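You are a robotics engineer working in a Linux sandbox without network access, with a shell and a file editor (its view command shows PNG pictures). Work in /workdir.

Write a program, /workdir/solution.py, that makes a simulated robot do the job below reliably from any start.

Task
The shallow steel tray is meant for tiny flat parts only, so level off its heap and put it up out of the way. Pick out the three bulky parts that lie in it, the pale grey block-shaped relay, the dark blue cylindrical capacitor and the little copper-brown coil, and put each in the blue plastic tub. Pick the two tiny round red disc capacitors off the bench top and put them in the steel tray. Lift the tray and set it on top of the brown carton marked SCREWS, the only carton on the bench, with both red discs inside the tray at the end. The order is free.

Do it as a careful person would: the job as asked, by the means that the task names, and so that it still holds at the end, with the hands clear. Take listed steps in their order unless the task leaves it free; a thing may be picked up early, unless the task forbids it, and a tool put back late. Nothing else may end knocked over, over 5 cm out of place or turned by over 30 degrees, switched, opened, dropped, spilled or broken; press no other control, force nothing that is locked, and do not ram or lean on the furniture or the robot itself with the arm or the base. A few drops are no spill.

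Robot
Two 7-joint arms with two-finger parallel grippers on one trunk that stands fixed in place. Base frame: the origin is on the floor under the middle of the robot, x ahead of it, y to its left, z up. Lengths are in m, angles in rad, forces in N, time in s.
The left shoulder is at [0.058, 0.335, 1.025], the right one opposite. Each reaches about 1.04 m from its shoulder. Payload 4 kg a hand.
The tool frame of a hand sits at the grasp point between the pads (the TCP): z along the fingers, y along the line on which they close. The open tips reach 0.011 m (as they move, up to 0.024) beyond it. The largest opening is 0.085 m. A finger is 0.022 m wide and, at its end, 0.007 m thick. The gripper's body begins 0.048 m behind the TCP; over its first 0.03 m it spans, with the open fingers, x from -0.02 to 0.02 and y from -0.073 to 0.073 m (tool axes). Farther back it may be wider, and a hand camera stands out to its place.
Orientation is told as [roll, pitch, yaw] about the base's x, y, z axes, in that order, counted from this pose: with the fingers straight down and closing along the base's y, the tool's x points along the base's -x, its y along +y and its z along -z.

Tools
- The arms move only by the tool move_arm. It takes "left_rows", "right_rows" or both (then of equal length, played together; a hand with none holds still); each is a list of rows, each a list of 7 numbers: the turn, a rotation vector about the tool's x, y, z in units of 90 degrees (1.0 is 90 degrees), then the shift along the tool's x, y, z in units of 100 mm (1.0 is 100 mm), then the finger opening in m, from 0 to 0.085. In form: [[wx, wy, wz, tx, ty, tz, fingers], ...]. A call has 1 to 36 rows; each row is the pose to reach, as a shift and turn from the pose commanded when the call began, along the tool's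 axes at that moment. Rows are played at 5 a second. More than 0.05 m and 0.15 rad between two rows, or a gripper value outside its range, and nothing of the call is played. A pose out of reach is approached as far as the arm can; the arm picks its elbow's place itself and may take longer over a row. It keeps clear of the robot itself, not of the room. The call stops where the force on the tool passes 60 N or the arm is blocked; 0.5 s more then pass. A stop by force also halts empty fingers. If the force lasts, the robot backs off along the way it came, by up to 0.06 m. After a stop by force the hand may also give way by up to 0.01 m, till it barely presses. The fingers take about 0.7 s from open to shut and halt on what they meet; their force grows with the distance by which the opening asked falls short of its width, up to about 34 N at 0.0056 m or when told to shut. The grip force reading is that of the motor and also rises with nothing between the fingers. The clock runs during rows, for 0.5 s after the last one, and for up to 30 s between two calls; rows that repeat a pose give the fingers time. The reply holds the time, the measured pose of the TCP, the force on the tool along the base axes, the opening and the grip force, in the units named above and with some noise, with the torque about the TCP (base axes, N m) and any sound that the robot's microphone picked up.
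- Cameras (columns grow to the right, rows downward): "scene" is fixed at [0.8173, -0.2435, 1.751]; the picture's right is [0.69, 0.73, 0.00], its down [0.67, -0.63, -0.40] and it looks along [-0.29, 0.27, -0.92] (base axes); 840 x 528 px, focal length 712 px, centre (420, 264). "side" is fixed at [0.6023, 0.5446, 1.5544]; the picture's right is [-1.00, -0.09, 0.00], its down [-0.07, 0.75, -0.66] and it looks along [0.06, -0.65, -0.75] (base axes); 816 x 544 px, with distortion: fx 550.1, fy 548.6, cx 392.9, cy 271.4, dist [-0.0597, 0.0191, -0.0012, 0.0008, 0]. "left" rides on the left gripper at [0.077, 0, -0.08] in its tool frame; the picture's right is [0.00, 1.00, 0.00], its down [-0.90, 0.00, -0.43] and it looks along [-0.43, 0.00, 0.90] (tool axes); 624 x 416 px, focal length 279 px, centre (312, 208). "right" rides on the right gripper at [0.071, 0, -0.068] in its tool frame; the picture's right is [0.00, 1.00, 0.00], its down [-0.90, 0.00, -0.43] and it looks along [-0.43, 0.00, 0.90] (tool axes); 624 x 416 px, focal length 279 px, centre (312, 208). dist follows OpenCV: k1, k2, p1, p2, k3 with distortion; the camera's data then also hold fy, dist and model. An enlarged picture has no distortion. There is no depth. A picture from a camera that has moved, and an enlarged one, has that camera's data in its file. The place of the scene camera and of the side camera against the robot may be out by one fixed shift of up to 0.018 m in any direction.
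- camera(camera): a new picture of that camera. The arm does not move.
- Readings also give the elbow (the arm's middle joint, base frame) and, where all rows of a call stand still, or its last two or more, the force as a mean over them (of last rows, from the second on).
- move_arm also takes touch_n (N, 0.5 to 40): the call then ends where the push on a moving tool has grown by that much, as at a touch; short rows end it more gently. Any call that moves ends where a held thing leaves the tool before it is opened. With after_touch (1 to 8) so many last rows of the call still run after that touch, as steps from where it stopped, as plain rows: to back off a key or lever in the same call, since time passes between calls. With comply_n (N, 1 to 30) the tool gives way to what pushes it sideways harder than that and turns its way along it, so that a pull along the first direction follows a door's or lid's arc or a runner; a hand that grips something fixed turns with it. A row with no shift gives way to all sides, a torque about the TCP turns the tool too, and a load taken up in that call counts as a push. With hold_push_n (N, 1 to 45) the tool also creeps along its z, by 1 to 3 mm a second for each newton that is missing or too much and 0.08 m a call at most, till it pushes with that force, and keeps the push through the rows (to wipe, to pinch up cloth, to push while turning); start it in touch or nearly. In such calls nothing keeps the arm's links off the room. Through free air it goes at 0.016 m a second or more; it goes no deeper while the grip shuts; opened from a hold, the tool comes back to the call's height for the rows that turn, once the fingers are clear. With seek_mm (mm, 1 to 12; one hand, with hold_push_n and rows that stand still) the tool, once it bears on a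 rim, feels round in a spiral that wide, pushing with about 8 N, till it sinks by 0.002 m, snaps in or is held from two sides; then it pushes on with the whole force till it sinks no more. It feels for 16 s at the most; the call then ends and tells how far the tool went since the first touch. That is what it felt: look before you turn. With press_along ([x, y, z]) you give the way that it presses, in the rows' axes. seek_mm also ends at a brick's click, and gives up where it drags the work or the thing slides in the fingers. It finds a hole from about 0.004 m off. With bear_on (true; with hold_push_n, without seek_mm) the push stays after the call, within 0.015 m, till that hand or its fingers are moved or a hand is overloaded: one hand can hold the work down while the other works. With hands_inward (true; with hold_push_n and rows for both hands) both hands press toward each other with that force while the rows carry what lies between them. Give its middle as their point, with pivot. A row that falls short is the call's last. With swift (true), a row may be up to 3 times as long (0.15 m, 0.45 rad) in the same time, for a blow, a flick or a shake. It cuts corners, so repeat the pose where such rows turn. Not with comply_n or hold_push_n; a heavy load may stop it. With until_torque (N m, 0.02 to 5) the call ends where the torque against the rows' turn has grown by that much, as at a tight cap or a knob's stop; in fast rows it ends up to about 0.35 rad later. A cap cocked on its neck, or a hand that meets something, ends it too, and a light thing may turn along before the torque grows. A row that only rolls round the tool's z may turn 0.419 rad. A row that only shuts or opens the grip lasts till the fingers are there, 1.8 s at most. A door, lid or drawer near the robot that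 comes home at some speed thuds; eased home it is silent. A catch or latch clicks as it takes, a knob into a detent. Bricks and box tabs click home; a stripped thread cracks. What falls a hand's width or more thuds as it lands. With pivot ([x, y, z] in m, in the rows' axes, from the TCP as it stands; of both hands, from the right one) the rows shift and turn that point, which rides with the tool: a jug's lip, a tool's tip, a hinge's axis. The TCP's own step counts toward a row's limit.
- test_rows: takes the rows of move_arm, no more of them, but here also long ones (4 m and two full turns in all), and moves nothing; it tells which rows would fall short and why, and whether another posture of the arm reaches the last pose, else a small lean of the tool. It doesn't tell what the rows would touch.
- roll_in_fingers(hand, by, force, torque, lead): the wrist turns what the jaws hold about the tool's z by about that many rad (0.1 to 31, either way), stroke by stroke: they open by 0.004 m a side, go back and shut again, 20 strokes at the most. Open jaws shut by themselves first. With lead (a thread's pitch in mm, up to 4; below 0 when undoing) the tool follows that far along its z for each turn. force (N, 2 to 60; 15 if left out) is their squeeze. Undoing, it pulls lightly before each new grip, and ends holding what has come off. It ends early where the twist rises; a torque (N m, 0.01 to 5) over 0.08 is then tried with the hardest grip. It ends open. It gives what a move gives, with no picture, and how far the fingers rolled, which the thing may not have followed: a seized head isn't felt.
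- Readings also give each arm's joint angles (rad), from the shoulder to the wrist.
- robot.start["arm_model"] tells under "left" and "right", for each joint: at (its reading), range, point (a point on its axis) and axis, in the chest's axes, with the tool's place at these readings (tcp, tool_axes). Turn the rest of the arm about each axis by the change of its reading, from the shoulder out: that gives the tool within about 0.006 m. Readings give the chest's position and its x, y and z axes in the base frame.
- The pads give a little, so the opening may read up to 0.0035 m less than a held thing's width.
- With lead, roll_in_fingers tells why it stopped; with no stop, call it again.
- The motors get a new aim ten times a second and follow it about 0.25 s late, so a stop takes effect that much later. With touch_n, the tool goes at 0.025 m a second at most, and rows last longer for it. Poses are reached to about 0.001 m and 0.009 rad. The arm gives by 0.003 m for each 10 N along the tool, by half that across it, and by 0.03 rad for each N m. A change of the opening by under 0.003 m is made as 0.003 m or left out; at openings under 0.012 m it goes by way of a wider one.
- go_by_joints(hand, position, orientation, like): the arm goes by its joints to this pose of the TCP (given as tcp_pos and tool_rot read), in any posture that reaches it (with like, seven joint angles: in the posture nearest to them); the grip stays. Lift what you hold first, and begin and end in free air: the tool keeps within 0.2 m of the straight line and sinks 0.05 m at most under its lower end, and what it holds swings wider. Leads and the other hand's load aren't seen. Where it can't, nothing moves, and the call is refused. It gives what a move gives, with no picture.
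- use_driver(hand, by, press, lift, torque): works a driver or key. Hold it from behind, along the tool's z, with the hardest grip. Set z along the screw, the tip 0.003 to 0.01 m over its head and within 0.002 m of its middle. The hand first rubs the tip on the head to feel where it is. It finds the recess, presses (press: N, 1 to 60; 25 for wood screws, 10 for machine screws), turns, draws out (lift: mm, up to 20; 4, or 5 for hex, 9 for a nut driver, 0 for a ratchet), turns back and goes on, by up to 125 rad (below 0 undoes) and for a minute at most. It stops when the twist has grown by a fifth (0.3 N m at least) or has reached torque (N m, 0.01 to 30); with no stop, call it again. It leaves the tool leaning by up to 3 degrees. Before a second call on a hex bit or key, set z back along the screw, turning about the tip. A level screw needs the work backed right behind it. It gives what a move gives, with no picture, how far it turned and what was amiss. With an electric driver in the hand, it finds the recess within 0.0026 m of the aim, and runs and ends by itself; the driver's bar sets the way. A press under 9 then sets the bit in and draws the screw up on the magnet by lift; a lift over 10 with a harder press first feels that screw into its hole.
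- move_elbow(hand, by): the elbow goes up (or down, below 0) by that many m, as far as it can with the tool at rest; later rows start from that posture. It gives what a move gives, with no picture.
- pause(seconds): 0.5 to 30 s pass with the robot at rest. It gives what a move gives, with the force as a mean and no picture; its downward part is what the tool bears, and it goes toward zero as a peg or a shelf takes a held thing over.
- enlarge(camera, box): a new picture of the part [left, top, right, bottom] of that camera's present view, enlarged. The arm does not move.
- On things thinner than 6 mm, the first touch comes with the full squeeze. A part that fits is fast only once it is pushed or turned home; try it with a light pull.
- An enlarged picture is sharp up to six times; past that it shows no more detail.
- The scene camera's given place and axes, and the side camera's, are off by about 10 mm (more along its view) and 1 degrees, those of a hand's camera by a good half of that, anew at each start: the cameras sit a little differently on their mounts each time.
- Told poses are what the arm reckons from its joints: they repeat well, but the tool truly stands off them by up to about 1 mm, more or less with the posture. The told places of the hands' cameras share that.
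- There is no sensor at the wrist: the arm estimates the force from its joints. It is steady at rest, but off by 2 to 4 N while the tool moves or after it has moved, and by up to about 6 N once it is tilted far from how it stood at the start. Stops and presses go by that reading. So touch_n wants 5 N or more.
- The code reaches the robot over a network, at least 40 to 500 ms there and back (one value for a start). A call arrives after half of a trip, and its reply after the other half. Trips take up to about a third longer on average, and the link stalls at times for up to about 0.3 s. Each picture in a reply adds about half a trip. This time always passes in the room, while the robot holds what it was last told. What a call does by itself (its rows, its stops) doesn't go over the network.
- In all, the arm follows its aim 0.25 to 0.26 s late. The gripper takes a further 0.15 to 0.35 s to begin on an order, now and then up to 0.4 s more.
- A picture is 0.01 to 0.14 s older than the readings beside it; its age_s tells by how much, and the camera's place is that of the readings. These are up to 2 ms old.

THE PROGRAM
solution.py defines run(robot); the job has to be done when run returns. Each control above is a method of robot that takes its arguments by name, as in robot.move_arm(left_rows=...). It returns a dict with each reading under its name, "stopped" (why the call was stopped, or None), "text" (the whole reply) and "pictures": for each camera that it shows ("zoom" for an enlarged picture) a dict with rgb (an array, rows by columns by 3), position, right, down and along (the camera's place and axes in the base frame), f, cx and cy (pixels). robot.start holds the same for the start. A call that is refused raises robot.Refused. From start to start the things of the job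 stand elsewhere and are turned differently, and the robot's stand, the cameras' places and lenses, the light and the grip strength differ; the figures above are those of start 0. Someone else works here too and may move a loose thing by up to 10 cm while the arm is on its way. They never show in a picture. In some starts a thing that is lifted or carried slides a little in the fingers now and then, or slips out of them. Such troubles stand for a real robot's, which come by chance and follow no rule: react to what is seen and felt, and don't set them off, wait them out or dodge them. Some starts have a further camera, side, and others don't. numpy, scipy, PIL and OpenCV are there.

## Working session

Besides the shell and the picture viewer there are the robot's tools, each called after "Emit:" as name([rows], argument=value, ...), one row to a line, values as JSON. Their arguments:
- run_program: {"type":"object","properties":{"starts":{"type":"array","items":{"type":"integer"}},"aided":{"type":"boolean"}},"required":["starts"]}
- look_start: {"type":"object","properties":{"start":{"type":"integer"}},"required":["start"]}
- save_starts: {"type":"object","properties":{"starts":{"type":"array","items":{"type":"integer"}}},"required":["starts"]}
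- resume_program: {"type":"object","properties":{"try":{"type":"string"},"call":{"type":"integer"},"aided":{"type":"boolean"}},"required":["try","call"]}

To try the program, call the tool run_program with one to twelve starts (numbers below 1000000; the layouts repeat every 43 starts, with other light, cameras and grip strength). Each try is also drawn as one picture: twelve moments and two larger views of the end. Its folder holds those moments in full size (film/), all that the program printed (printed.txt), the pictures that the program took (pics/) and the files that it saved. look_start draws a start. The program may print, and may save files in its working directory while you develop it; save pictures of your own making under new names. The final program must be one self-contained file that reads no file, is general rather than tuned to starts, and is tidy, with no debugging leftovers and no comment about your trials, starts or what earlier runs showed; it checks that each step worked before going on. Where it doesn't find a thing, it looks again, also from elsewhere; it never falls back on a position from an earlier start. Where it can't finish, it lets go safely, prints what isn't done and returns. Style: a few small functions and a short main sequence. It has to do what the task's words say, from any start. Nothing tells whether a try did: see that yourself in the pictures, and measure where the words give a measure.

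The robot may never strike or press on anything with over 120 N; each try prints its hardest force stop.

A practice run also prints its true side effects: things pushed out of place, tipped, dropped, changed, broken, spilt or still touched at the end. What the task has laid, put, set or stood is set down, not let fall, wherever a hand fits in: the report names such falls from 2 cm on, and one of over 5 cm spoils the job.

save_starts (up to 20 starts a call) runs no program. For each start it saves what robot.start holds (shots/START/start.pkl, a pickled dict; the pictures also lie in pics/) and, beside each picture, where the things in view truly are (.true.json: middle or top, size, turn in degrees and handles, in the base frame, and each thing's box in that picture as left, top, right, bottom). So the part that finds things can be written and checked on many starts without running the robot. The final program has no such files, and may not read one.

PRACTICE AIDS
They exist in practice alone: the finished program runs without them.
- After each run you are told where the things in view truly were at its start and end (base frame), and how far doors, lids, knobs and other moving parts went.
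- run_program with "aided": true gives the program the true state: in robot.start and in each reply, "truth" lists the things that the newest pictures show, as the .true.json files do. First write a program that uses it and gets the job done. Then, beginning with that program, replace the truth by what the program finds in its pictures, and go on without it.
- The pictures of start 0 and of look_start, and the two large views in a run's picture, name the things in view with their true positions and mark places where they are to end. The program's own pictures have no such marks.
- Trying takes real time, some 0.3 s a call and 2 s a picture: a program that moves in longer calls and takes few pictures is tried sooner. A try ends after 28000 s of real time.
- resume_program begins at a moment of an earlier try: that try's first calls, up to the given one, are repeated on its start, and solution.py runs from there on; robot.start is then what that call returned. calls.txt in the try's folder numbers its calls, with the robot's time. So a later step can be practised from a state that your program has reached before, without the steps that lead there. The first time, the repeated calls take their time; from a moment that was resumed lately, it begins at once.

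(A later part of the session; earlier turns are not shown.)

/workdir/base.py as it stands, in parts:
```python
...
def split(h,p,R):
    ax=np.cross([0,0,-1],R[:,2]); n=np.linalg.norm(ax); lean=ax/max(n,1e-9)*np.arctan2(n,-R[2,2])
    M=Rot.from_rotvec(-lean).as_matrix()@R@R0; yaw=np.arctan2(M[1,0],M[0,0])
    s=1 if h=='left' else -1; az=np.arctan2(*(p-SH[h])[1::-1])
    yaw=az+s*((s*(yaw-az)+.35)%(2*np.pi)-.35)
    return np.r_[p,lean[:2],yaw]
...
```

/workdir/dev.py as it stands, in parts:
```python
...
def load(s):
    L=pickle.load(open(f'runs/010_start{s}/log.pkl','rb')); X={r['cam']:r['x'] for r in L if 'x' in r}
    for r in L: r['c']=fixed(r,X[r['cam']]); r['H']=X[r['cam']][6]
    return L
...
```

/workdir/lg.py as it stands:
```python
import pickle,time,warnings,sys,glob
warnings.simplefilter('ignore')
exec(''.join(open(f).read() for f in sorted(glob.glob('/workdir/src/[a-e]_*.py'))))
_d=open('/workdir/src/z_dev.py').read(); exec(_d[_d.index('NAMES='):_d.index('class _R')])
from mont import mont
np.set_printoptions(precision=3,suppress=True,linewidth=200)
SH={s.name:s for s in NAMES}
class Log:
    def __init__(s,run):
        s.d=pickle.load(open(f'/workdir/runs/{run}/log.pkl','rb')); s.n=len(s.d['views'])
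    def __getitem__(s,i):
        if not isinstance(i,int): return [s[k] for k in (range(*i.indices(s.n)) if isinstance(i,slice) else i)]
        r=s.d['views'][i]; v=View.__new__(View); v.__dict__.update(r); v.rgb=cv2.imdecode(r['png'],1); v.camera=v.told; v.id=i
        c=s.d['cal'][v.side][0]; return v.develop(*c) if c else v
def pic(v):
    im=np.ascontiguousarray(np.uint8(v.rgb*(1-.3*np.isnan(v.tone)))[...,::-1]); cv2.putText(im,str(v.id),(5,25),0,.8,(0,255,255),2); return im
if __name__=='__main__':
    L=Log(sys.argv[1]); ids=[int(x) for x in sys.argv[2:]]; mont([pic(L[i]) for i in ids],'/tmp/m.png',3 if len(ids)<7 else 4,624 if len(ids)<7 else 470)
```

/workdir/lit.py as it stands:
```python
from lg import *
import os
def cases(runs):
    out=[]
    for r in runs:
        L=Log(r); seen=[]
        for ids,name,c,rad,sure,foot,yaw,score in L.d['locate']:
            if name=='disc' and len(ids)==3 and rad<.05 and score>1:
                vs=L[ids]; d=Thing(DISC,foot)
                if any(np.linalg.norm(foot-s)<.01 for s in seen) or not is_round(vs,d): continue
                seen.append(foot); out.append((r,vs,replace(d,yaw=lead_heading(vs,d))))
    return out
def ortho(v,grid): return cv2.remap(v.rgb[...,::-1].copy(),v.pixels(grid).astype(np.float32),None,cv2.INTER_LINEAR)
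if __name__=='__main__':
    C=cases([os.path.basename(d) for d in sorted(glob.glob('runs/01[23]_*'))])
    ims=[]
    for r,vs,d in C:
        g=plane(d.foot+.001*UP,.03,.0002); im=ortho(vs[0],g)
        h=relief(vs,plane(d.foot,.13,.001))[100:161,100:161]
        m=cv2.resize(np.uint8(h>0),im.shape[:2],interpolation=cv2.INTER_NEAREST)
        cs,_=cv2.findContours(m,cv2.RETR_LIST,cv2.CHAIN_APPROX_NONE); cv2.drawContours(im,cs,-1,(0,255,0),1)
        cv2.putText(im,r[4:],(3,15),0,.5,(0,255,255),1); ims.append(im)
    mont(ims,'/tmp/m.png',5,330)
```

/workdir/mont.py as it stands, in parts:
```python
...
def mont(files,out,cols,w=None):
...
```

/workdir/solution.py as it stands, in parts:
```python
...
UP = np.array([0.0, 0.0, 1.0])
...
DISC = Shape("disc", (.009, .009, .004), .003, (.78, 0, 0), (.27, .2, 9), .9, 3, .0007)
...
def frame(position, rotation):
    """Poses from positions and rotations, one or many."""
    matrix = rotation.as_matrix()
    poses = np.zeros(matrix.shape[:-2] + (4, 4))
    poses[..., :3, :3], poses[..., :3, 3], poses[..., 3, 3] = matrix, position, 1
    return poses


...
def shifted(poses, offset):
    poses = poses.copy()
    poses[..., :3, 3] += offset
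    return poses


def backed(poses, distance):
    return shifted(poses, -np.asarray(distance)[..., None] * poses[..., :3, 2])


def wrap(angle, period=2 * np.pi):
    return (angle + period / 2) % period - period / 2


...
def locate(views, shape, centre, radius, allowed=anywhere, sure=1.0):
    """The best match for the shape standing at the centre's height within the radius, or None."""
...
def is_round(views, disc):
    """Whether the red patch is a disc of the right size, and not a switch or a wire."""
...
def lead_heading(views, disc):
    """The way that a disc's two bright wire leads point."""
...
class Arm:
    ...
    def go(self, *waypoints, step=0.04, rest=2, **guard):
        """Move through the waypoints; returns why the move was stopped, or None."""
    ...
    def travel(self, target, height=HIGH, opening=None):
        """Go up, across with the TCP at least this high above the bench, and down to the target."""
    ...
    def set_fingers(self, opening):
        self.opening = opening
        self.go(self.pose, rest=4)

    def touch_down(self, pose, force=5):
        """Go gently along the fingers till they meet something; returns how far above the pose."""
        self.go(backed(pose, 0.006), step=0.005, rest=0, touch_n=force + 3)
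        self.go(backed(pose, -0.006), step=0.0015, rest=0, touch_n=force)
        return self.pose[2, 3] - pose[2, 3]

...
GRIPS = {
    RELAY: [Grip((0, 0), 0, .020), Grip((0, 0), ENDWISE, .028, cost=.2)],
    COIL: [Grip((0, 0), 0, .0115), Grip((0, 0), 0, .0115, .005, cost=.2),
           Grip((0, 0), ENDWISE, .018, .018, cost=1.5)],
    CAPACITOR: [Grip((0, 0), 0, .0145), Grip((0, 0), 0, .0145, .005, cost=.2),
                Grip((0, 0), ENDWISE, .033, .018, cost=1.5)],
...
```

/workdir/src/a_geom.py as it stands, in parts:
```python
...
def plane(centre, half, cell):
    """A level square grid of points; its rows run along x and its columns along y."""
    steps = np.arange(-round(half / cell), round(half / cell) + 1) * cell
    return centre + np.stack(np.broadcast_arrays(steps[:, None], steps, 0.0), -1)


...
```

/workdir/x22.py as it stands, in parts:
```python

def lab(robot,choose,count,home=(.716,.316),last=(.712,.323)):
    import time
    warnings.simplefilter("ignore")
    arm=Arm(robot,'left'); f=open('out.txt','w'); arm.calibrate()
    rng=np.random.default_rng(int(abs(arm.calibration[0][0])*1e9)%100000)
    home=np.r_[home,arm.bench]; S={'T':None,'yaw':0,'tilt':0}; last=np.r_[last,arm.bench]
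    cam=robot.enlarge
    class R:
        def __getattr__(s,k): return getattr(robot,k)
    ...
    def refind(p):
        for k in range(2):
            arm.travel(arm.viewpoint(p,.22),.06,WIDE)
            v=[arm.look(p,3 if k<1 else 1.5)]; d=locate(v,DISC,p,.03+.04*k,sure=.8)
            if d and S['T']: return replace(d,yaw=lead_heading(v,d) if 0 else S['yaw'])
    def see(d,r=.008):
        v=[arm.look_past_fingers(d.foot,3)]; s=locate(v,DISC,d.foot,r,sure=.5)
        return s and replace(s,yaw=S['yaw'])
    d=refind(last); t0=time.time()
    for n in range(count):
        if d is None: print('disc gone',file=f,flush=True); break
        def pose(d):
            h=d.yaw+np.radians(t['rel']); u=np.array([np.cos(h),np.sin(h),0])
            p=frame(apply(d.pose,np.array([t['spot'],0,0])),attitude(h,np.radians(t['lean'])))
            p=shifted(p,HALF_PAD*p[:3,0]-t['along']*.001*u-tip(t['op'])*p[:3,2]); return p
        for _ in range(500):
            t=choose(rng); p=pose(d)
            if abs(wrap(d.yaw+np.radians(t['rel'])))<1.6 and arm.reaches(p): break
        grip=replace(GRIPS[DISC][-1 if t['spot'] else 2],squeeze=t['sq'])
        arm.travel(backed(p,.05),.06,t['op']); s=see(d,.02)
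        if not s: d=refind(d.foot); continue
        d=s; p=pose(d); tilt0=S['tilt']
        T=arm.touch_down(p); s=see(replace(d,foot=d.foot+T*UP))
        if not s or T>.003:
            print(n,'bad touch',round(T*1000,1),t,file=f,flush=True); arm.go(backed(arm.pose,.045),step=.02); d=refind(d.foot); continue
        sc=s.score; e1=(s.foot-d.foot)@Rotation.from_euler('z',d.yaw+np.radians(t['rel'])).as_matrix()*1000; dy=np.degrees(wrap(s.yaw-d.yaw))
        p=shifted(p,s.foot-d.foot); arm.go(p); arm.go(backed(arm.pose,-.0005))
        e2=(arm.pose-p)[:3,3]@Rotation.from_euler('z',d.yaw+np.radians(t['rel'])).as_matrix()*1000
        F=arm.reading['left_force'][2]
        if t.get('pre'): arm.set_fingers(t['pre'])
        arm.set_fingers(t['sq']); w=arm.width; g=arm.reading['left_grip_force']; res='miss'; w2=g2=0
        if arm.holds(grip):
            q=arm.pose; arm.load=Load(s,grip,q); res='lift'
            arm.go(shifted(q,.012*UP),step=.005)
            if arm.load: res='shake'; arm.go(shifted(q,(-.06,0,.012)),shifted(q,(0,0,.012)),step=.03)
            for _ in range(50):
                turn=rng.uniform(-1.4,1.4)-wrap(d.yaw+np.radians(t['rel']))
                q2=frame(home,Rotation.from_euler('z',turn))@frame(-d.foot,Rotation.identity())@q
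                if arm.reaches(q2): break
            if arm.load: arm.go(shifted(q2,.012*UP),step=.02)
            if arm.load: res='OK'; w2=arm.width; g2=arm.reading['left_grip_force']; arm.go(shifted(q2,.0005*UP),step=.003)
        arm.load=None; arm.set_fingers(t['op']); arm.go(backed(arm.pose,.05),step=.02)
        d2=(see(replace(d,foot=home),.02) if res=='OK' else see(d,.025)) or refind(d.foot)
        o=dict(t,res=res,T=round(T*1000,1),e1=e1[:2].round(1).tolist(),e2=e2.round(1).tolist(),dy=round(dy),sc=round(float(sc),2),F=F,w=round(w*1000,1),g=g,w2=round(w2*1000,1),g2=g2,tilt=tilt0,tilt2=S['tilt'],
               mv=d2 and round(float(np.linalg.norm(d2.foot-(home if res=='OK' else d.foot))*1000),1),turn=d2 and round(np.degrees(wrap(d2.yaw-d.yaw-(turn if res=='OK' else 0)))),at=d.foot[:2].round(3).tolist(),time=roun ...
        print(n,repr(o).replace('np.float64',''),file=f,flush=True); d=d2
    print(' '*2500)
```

```bash
cd /workdir && cat > xd.py <<'E'
import sys,glob
R=[]
for f in sorted(glob.glob(f'runs/{sys.argv[1]}_*/out.txt')):
    for l in open(f):
        if "'res'" in l: R.append(dict(eval(l[l.index('{'):]),run=f[14:-8],n=int(l.split()[0])))
for r in R:
    if eval(sys.argv[2],dict(r,abs=abs)): print('%3s/%-2d rel%4d l%d al%4.1f %-5s T%4.1f e1%s e2%s sc%.2f F%4.1f w%4.1f g%2.0f w2 %.1f t%d/%d mv%s tn%s'%(r['run'],r['n'],r['rel'],r['lean'],r['along'],r['res'],r['T'],r['e1'],r['e2'],r['sc'],r['F'],r['w'],r['g'],r['w2'],r['tilt'],r['tilt2'],r['mv'],r['turn']))
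E
python3 xd.py 022 'abs(rel)<=15 and run in ("3","175","89")'
```

```text
175/0  rel -15 l34 al 0.3 OK    T 1.8 e1[0.2, -0.5] e2[0.4, -0.2, 0.2] sc1.25 F 1.1 w 9.6 g12 w2 8.9 t2/2 mv0.6 tn-16
175/1  rel -15 l18 al-1.1 lift  T 1.8 e1[0.7, -0.4] e2[-0.4, 0.4, 0.0] sc1.31 F 2.7 w 8.5 g 5 w2 0.0 t2/2 mv1.8 tn-13
175/8  rel   0 l34 al-0.8 OK    T 2.0 e1[0.4, -0.7] e2[-0.1, 1.2, -0.2] sc1.29 F 2.0 w 9.2 g12 w2 9.2 t2/2 mv1.8 tn-2
175/10 rel   0 l18 al 0.8 OK    T 1.9 e1[1.0, -0.2] e2[-0.1, 0.2, 0.0] sc1.29 F 2.0 w 9.2 g 6 w2 9.2 t2/2 mv0.8 tn-1
175/11 rel  15 l10 al 1.3 OK    T 1.9 e1[1.3, -0.1] e2[-0.1, -0.1, 0.0] sc1.31 F 2.1 w 9.2 g 6 w2 9.2 t2/2 mv3.0 tn12
175/20 rel -15 l10 al 0.5 miss  T 1.9 e1[-0.8, -0.1] e2[-0.2, -0.5, 0.0] sc1.28 F 1.4 w 5.2 g 0 w2 0.0 t2/178 mv2.5 tn-11
175/22 rel  15 l10 al-0.3 lift  T 2.0 e1[-0.7, 0.4] e2[0.2, -0.6, 0.0] sc1.35 F 3.2 w 7.8 g 3 w2 0.0 t178/178 mv5.8 tn20
175/23 rel  15 l10 al 1.8 OK    T 1.8 e1[1.0, 0.3] e2[0.0, -0.5, 0.2] sc1.37 F 4.3 w 9.2 g 6 w2 9.2 t178/178 mv2.9 tn16
175/24 rel  15 l10 al-0.7 miss  T 1.9 e1[1.2, -0.1] e2[-0.0, 0.7, 0.2] sc1.35 F 2.0 w 5.2 g 0 w2 0.0 t178/178 mv14.8 tn55
175/28 rel -15 l18 al 0.9 lift  T 1.9 e1[1.2, -0.4] e2[-0.5, -0.6, 0.0] sc1.26 F 2.8 w 9.6 g 6 w2 0.0 t178/178 mv0.8 tn-14
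175/29 rel  15 l18 al 1.1 OK    T 1.9 e1[0.4, 0.3] e2[0.1, -0.1, 0.0] sc1.29 F 0.7 w 9.2 g13 w2 8.9 t178/178 mv1.1 tn7
175/38 rel   0 l34 al-0.8 OK    T 2.0 e1[0.4, 0.4] e2[-0.9, -0.4, -0.2] sc1.37 F 2.2 w 9.2 g 6 w2 9.2 t178/178 mv0.4 tn-1
175/40 rel   0 l10 al 1.8 OK    T 1.8 e1[-0.8, 0.4] e2[0.1, 0.3, 0.2] sc1.34 F 2.6 w 9.2 g13 w2 9.2 t178/178 mv2.0 tn3
175/42 rel -15 l34 al-1.0 OK    T 2.0 e1[0.3, 0.5] e2[-0.6, -0.3, -0.1] sc1.31 F 2.8 w 9.6 g 7 w2 9.2 t178/178 mv1.3 tn-11
175/44 rel   0 l10 al 1.8 OK    T 2.0 e1[-1.2, 0.1] e2[-0.1, -0.0, -0.1] sc1.32 F 2.5 w 9.2 g13 w2 9.2 t178/178 mv2.3 tn1
  3/0  rel   0 l10 al-0.7 OK    T-1.0 e1[-0.4, 0.4] e2[0.9, -0.4, 0.2] sc1.22 F 0.4 w 9.3 g24 w2 9.3 t2/2 mv0.8 tn1
  3/1  rel   0 l34 al 0.1 OK    T-1.2 e1[0.2, 0.2] e2[0.4, -0.4, -0.1] sc1.26 F-0.1 w 9.3 g 8 w2 9.3 t2/2 mv0.5 tn2
  3/3  rel   0 l26 al-0.7 OK    T-1.1 e1[0.0, 0.0] e2[-0.6, -0.2, 0.0] sc1.30 F 1.6 w 9.3 g 9 w2 9.3 t2/2 mv0.4 tn-1
  3/4  rel  15 l26 al-0.6 OK    T-1.2 e1[-0.0, 0.2] e2[-0.2, -0.5, 0.0] sc1.30 F 0.0 w 9.6 g15 w2 9.3 t2/2 mv0.2 tn4
  3/6  rel   0 l34 al-0.3 OK    T-1.1 e1[0.0, 0.0] e2[0.3, 0.3, 0.0] sc1.19 F 1.8 w 9.3 g12 w2 9.3 t2/2 mv0.0 tn0
  3/8  rel -15 l26 al 0.7 miss  T-1.3 e1[0.0, 0.0] e2[-0.6, 0.4, 0.4] sc1.27 F 2.3 w 3.2 g12 w2 0.0 t2/2 mv5.9 tn-16
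  3/11 rel  15 l34 al 1.9 lift  T-1.0 e1[0.3, 0.2] e2[-0.3, 0.5, -0.2] sc1.34 F 1.4 w 7.5 g 5 w2 0.0 t2/2 mv1.3 tn-6
  3/13 rel -15 l18 al 0.6 OK    T-1.0 e1[-0.5, -0.2] e2[-0.2, 0.3, 0.1] sc1.23 F 2.3 w 9.6 g10 w2 8.7 t2/2 mv1.5 tn-15
  3/18 rel -15 l26 al 0.7 lift  T-1.1 e1[-0.2, 0.1] e2[-0.5, 0.0, -0.1] sc1.32 F-0.5 w 8.7 g22 w2 0.0 t2/2 mv3.5 tn-10
  3/20 rel -15 l18 al 0.1 miss  T-1.0 e1[-0.3, -0.1] e2[-0.2, 0.1, -0.1] sc1.32 F 3.0 w 4.3 g 0 w2 0.0 t2/2 mv2.0 tn-23
  3/28 rel   0 l26 al-0.5 OK    T-1.1 e1[0.0, 0.0] e2[-0.6, 0.3, 0.0] sc1.29 F-0.4 w 9.3 g12 w2 9.3 t2/2 mv0.5 tn0
  3/32 rel   0 l26 al 0.6 OK    T-1.1 e1[0.0, 0.0] e2[-0.4, -0.1, -0.1] sc1.34 F 0.4 w 9.3 g12 w2 9.3 t2/2 mv1.5 tn5
  3/34 rel -15 l10 al-0.3 miss  T 0.6 e1[0.7, -0.6] e2[-0.4, -0.1, -0.1] sc1.31 F 0.7 w 6.4 g 3 w2 0.0 t2/2 mv1.0 tn-12
  3/36 rel   0 l42 al-0.7 OK    T-1.2 e1[0.6, -0.3] e2[-0.3, 0.4, -0.1] sc1.29 F 0.8 w 9.3 g10 w2 9.3 t2/2 mv1.4 tn3
  3/38 rel   0 l10 al 0.0 OK    T-0.9 e1[-0.6, -0.0] e2[-0.5, 0.3, -0.2] sc1.30 F 0.0 w 9.3 g13 w2 9.3 t2/2 mv0.8 tn-1
  3/42 rel   0 l26 al 2.1 OK    T-1.1 e1[0.0, -0.4] e2[0.0, -0.2, 0.2] sc1.24 F 2.3 w 8.4 g 7 w2 8.4 t2/2 mv1.0 tn-2
  3/43 rel -15 l34 al-1.0 OK    T-1.0 e1[0.0, 0.0] e2[-0.2, 0.5, -0.2] sc1.27 F 1.1 w 9.6 g12 w2 9.3 t2/2 mv0.9 tn-6
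  3/44 rel  15 l34 al-0.4 OK    T-1.1 e1[0.0, 0.0] e2[-0.8, -0.5, 0.0] sc1.34 F 2.1 w 9.3 g24 w2 9.3 t2/2 mv2.1 tn3
  3/46 rel   0 l10 al 0.5 OK    T-0.9 e1[-0.3, -0.1] e2[0.4, -0.2, -0.1] sc1.22 F 1.1 w 9.3 g14 w2 9.3 t2/2 mv0.8 tn0
  3/49 rel   0 l10 al 0.0 OK    T-0.9 e1[-0.2, -0.1] e2[0.1, -0.2, 0.0] sc1.28 F 0.4 w 9.3 g 8 w2 9.3 t2/2 mv0.5 tn-1
  3/53 rel   0 l10 al-1.1 OK    T-1.1 e1[-0.6, -0.5] e2[-0.1, 0.2, 0.0] sc1.31 F-1.6 w 9.3 g10 w2 9.3 t2/2 mv1.1 tn0
 89/9  rel   0 l34 al 2.2 miss  T-0.3 e1[0.2, 0.0] e2[-0.5, 0.0, 0.0] sc1.25 F 4.0 w 7.2 g 3 w2 0.0 t2/2 mv1.5 tn-12
 89/11 rel -15 l26 al-0.1 OK    T-0.2 e1[-0.0, -0.2] e2[-0.1, 0.0, 0.0] sc1.33 F 1.0 w 9.5 g11 w2 9.5 t2/2 mv0.9 tn-2
 89/12 rel  15 l26 al-0.8 OK    T-0.3 e1[-0.1, 0.2] e2[-0.3, 0.1, 0.1] sc1.31 F 3.9 w 9.5 g11 w2 9.1 t2/2 mv0.6 tn4
 89/21 rel -15 l26 al 0.2 OK    T-0.1 e1[0.2, -0.3] e2[-0.2, 0.7, -0.1] sc1.22 F 3.6 w 9.5 g10 w2 9.1 t2/2 mv0.6 tn-4
 89/26 rel -15 l26 al 0.3 OK    T-0.1 e1[-0.2, 0.2] e2[0.0, -0.4, -0.1] sc1.27 F 4.3 w 9.5 g19 w2 9.1 t2/2 mv1.6 tn-4
 89/30 rel   0 l34 al 2.1 miss  T-0.3 e1[-0.2, -0.1] e2[-0.3, -0.2, 0.1] sc1.26 F 4.6 w 6.1 g 1 w2 0.0 t2/2 mv5.9 tn53
 89/32 rel -15 l18 al-1.1 miss  T-0.2 e1[-0.2, 0.1] e2[0.1, -0.2, 0.1] sc1.33 F 3.5 w 7.2 g 2 w2 0.0 t2/2 mv2.1 tn-16
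 89/33 rel -15 l26 al 1.6 miss  T-0.1 e1[0.5, -0.2] e2[-1.1, -1.3, -0.2] sc1.31 F 5.1 w 6.5 g 0 w2 0.0 t2/2 mv5.9 tn2
 89/38 rel -15 l10 al 2.1 miss  T-0.5 e1[-0.8, -8.0] e2[0.2, -0.8, 0.3] sc0.58 F 2.1 w 6.1 g 0 w2 0.0 t2/2 mv9.4 tn0
 89/39 rel -15 l34 al 1.1 miss  T 0.0 e1[-0.4, -5.0] e2[0.1, 0.3, -0.2] sc0.55 F 3.9 w 6.5 g 1 w2 0.0 t2/2 mv7.6 tn0
 89/40 rel  15 l34 al 0.6 miss  T 0.0 e1[-3.6, 0.1] e2[0.3, -1.0, -0.1] sc0.56 F 4.5 w 5.7 g 3 w2 0.0 t2/2 mv2.5 tn0
 89/41 rel  15 l42 al 0.4 miss  T-0.0 e1[0.5, -0.6] e2[0.1, 0.4, -0.1] sc0.57 F 3.4 w 6.5 g 1 w2 0.0 t2/2 mv0.7 tn0
 89/42 rel -15 l34 al-0.7 miss  T 0.0 e1[4.9, -0.6] e2[-0.5, -0.1, -0.1] sc0.51 F 0.7 w 6.5 g 0 w2 0.0 t2/2 mv2.7 tn0
 89/43 rel  15 l34 al-0.1 miss  T 0.0 e1[1.5, -1.1] e2[-0.5, 0.4, -0.1] sc0.59 F 3.1 w 6.5 g 1 w2 0.0 t2/2 mv0.5 tn0
 89/46 rel -15 l10 al 0.2 miss  T-0.1 e1[0.1, 0.2] e2[0.3, 0.1, -0.1] sc1.23 F 2.2 w 6.5 g 0 w2 0.0 t2/2 mv2.5 tn0
 89/50 rel  15 l26 al-1.1 miss  T 1.3 e1[1.5, -1.1] e2[-0.7, 0.0, -0.1] sc1.24 F 3.4 w 7.2 g 3 w2 0.0 t2/2 mv4.6 tn0
 89/53 rel -15 l10 al 0.2 miss  T 2.6 e1[0.6, 0.8] e2[-1.2, 0.0, 0.1] sc1.21 F 2.4 w 6.5 g 1 w2 0.0 t2/2 mv2.3 tn0
```

```bash
cd /workdir
python3 - <<'E'
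import pickle,glob,numpy as np,os
done=set()
for f in sorted(glob.glob('/workdir/runs/0[12]*/log.pkl')):
    k=int(os.path.dirname(f).split('start')[1])%43
    try: d=pickle.load(open(f,'rb')); V=d['views']
    except Exception: continue
    if k in done or not isinstance(V,list): continue
    done.add(k); T={}
    for v in V:
        for t in v.get('truth',[]):
            if 'centre' in t: T.setdefault((t['name'],round(t['centre'][0],2),round(t['centre'][1],2)),t)
    W=[t for t in T.values() if 'wire' in t['name']]
    if k==3: print(W[0])
    D=[t for t in T.values() if t['name']=='disc capacitor' and t['size'][0]>.0165 and t['centre'][2]<.764]
    s=''
    for d in D:
        g=sorted((np.hypot(*(np.array(t['centre'])-d['centre'])[:2])-max(t.get('size',[0,0])[:2])/2,t['name']) for t in T.values() if not any(t is x for x in D) and t['centre'][2]>.75)[0]
        if g[0]>.03: s+=' (%.3f %.3f) r%.2f %.0f %s;'%(*d['centre'][:2],np.hypot(d['centre'][0]-.058,d['centre'][1]-.335),g[0]*1000,g[1])
    print(k,s)
E
```

```text
0  (0.830 0.262) r0.78 54 screw;
1  (0.881 0.125) r0.85 46 solder reel;
11  (0.879 0.127) r0.85 45 solder reel;
12 
20 
{'name': 'black jumper wire', 'centre': [0.672, 0.308, 0.761], 'corners': [[0.659, 0.242, 0.761], [0.745, 0.228, 0.761], [0.664, 0.442, 0.761], [0.664, 0.442, 0.761]], 'top_z': 0.761}
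3 
30 
10 
15  (0.793 0.080) r0.78 39 AV line tester;
26 
27 
36  (0.845 0.106) r0.82 35 battery checker;
2 
4 
6 
16 
23 
29  (0.746 0.235) r0.70 31 screw;
31 
37 
39  (0.787 0.159) r0.75 41 battery checker;
41  (0.877 0.306) r0.82 38 screw;
```

```bash
cd /workdir && cat > /tmp/o.py <<'E'
import sys; sys.path.insert(0,'/workdir')
from lit import *
ims=[]
for r in ['018_start15','021_start66','021_start82','021_start84','018_start36','013_start1']:
    L=Log(r); ids=[i for i,v in enumerate(L.d['views']) if v['side']=='left'][:6]
    G=plane(np.array([.76,.24,.761]),.18,.0006); im=ortho(L[ids[3]],G)
    for x in(.65,.7,.75,.8,.85):
        for y in(.1,.2,.3,.4): cv2.drawMarker(im,(int((y-.06)/.0006),int((x-.58)/.0006)),(0,255,0),0,6)
    cv2.putText(im,r,(3,15),0,.5,(0,255,255),1); ims.append(im)
mont(ims,'/tmp/m.png',3,601)
E
python3 /tmp/o.py
```

```text
(no output)
```

View /tmp/m.png

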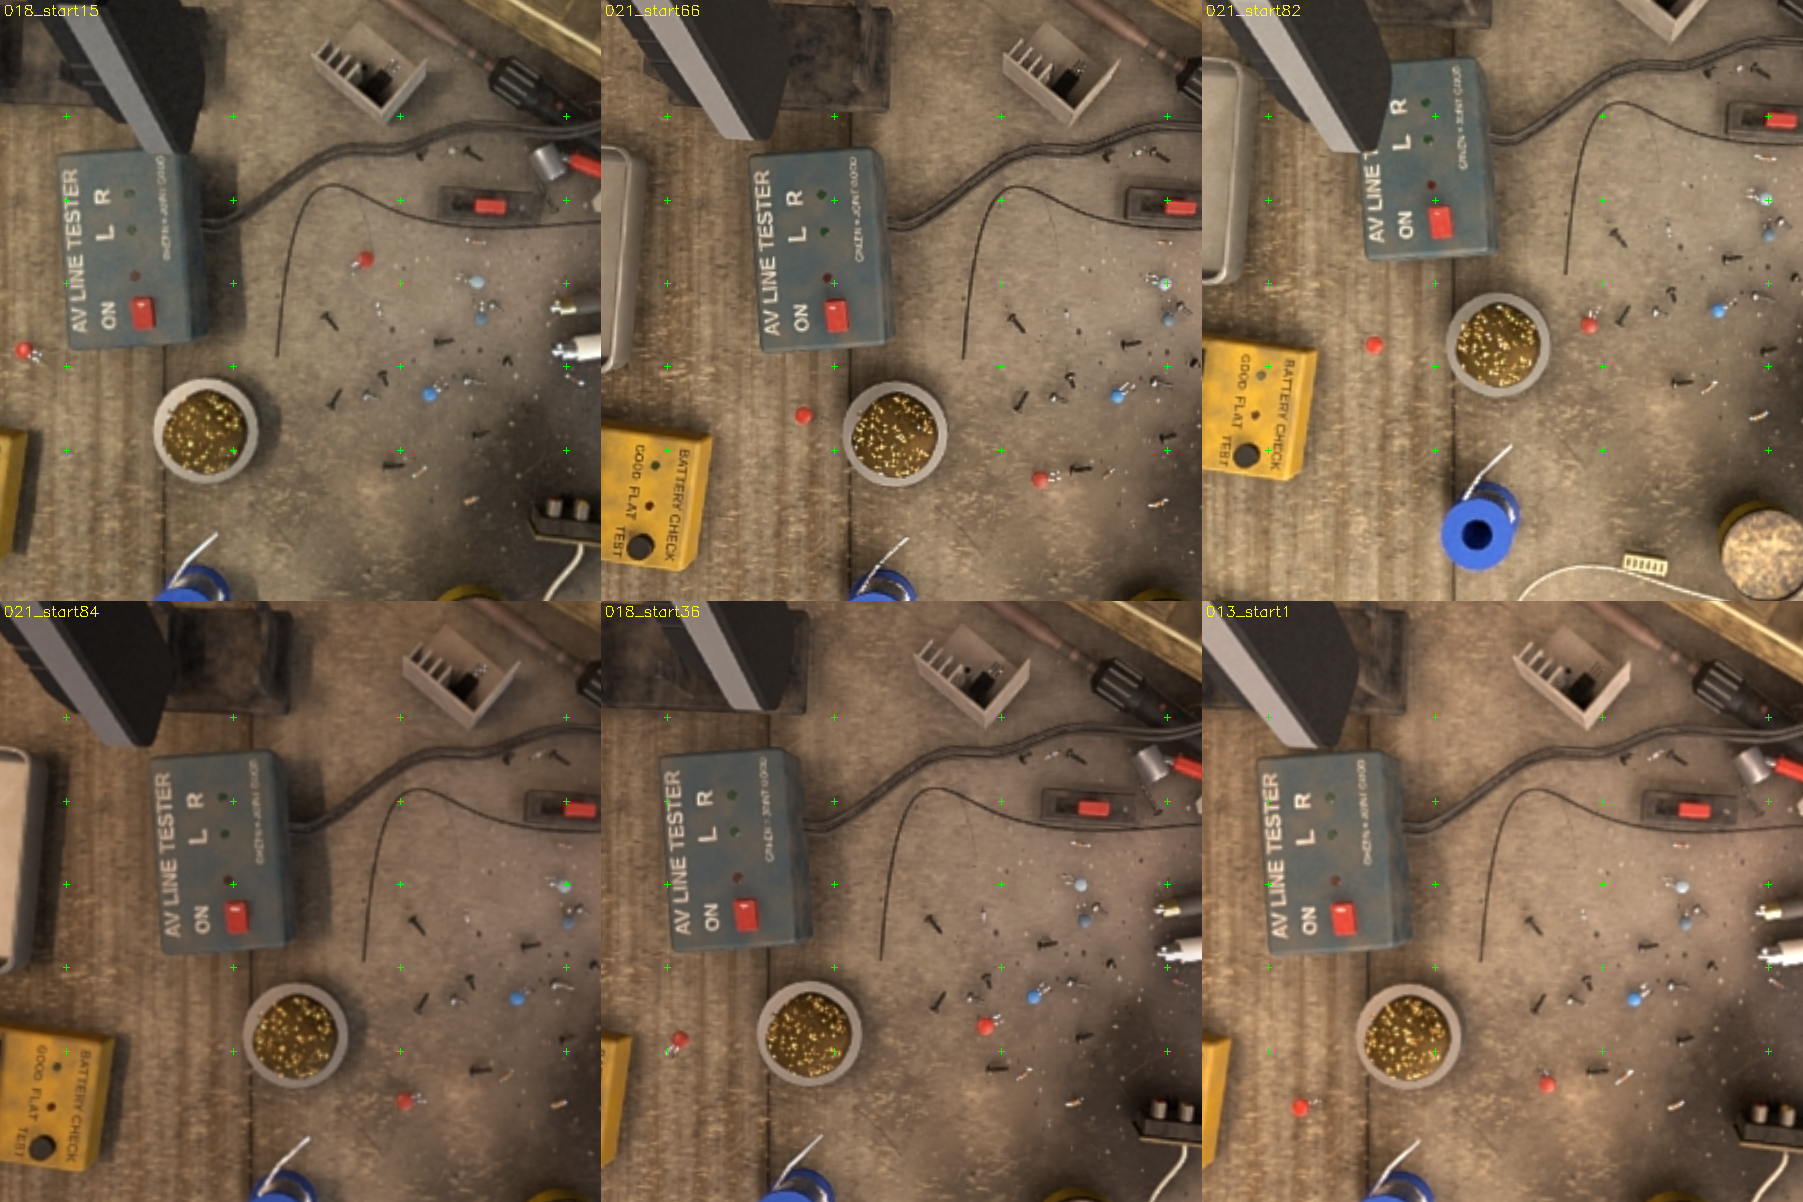

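```bash
cd /workdir && python3 - <<'E'
s=open('x22.py').read()
s=s.replace("home=(.716,.316),last=(.712,.323)","home=(.730,.296),last=(.738,.278)")
s=s.replace("<.07]","<.12]").replace("s=locate(v,DISC,d.foot,r,sure=.5)","s=locate(v,DISC,d.foot,r,sure=1.05)").replace("d=locate(v,DISC,p,.03+.04*k,sure=.8)","d=locate(v,DISC,p,.04+.05*k,sure=1.1)").replace("return replace(d,yaw=lead_heading(v,d) if 0 else S['yaw'])","""
                if is_round(v,d): return replace(d,yaw=S['yaw'])""")
s=s.replace("""        for _ in range(500):
            t=choose(rng); p=pose(d)""","""        for _ in range(500):
            t=choose(rng,np.linalg.norm(d.foot-home)>.012); p=pose(d)""")
s=s.replace("grip=replace(GRIPS[DISC][-1 if t['spot'] else 2],squeeze=t['sq'])","grip=replace(GRIPS[DISC][-1 if t['kind']=='len' else 2],squeeze=t['sq'])")
a=s.index("        T=arm.touch_down(p)"); b=s.index("        F=arm.reading")
s=s[:a]+'''        if t['kind']=='top':
            p=shifted(p,.004*UP); T=arm.touch_down(p); arm.go(shifted(arm.pose,-t['press']*.001*UP)); F=arm.reading['left_force'][2]; q=arm.pose
            h=wrap(d.yaw+np.radians(t['rel'])); turn=-np.sign(h)*.8; to=d.foot+(home-d.foot)*(1,1,0)+rng.uniform(-.008,.008,3)*(1,1,0)
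            q=shifted(q,-t['press']*.0005*UP)
            arm.go(*[frame(d.foot+(to-d.foot)*k,Rotation.from_euler('z',turn*k))@frame(-d.foot,Rotation.identity())@q for k in np.linspace(.1,1,10)],step=.02)
            F2=arm.reading['left_force'][2]; arm.go(shifted(arm.pose,.01*UP),backed(shifted(arm.pose,.01*UP),.04),step=.02); arm.set_fingers(.016)
            d2=see(replace(d,foot=to),.025) or refind(d.foot)
            print(n,'TOP',t,'T %.1f F %.1f %.1f'%(T*1000,F,F2),d2 and 'drag %.1f off %.1f turn %.0f of %.0f tilt %d/%d'%(np.linalg.norm(to-d.foot)*1000,np.linalg.norm(d2.foot-to)*1000,np.degrees(wrap(d2.yaw-d.yaw)),np.degrees(turn),tilt0,S['tilt']),file=f,flush=True); d=d2; continue
        T=arm.touch_down(p); s=see(replace(d,foot=d.foot+T*UP))
        if not s or T>.003:
            print(n,'bad touch',round(T*1000,1),t,file=f,flush=True); arm.go(backed(arm.pose,.045),step=.02); d=refind(d.foot); continue
        sc=s.score; e1=(s.foot-d.foot)@Rotation.from_euler('z',d.yaw+np.radians(t['rel'])).as_matrix()*1000; dy=np.degrees(wrap(s.yaw-d.yaw))
        p=shifted(p,s.foot-d.foot); arm.go(backed(arm.pose,-.0005))
        e2=(arm.pose-p)[:3,3]@Rotation.from_euler('z',d.yaw+np.radians(t['rel'])).as_matrix()*1000
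'''+s[b:]
s=s.replace("arm.go(shifted(q,(-.06,0,.012)),shifted(q,(0,0,.012)),step=.03)","arm.go(shifted(q,(-.015,0,.012)),shifted(q,(0,0,.012)),step=.02)")
s=s.replace("arm.travel(backed(p,.05),.06,t['op']); s=see(d,.02)","arm.travel(backed(p,.05),.06,max(t['op'],.014)); s=see(d,.02)\n        if t['kind']=='top': arm.set_fingers(0)")
s=s.replace("arm.load=None; arm.set_fingers(t['op'])","arm.load=None; arm.set_fingers(min(t['op'],.024))")
open('x23.py','w').write(s)
E
cat > /tmp/t.py <<'E'
def choose(rng,astray):
    k=rng.choice(['side','len','lead','top'],p=[.6,.4,0,0] if astray else [.2,.3,.3,.2]); lean=int(rng.choice([10,18,26,34,42])); sg=int(rng.choice([-1,1])); k=str(k)
    if k=='side': return dict(kind=k,rel=int(rng.choice([0,180])+rng.choice([0,4,8])*sg),lean=lean,along=round(rng.uniform(-1,1.5),1),spot=0,op=.0155,sq=.006)
    if k=='len': return dict(kind=k,rel=90*sg+int(rng.choice([0,0,-4,4])),lean=min(lean,34),along=round(rng.uniform(.5,2.8),1),spot=.004,op=.024,sq=.012)
    if k=='lead': return dict(kind=k,rel=int(rng.choice([0,20,40,55]))*sg,lean=max(lean,18),along=round(rng.uniform(-.5,1),1),spot=.009,op=.02,sq=.001)
    return dict(kind=k,rel=int(rng.uniform(-180,180)),lean=max(lean,18),along=round(rng.uniform(0,2),1),spot=0,op=0,sq=0,press=float(rng.choice([.6,1.2])))
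def run(robot): lab(robot,choose,50)
E
cat src/[a-d]_*.py x23.py /tmp/t.py > solution.py; python3 -m py_compile solution.py
```

```text
(no output)
```

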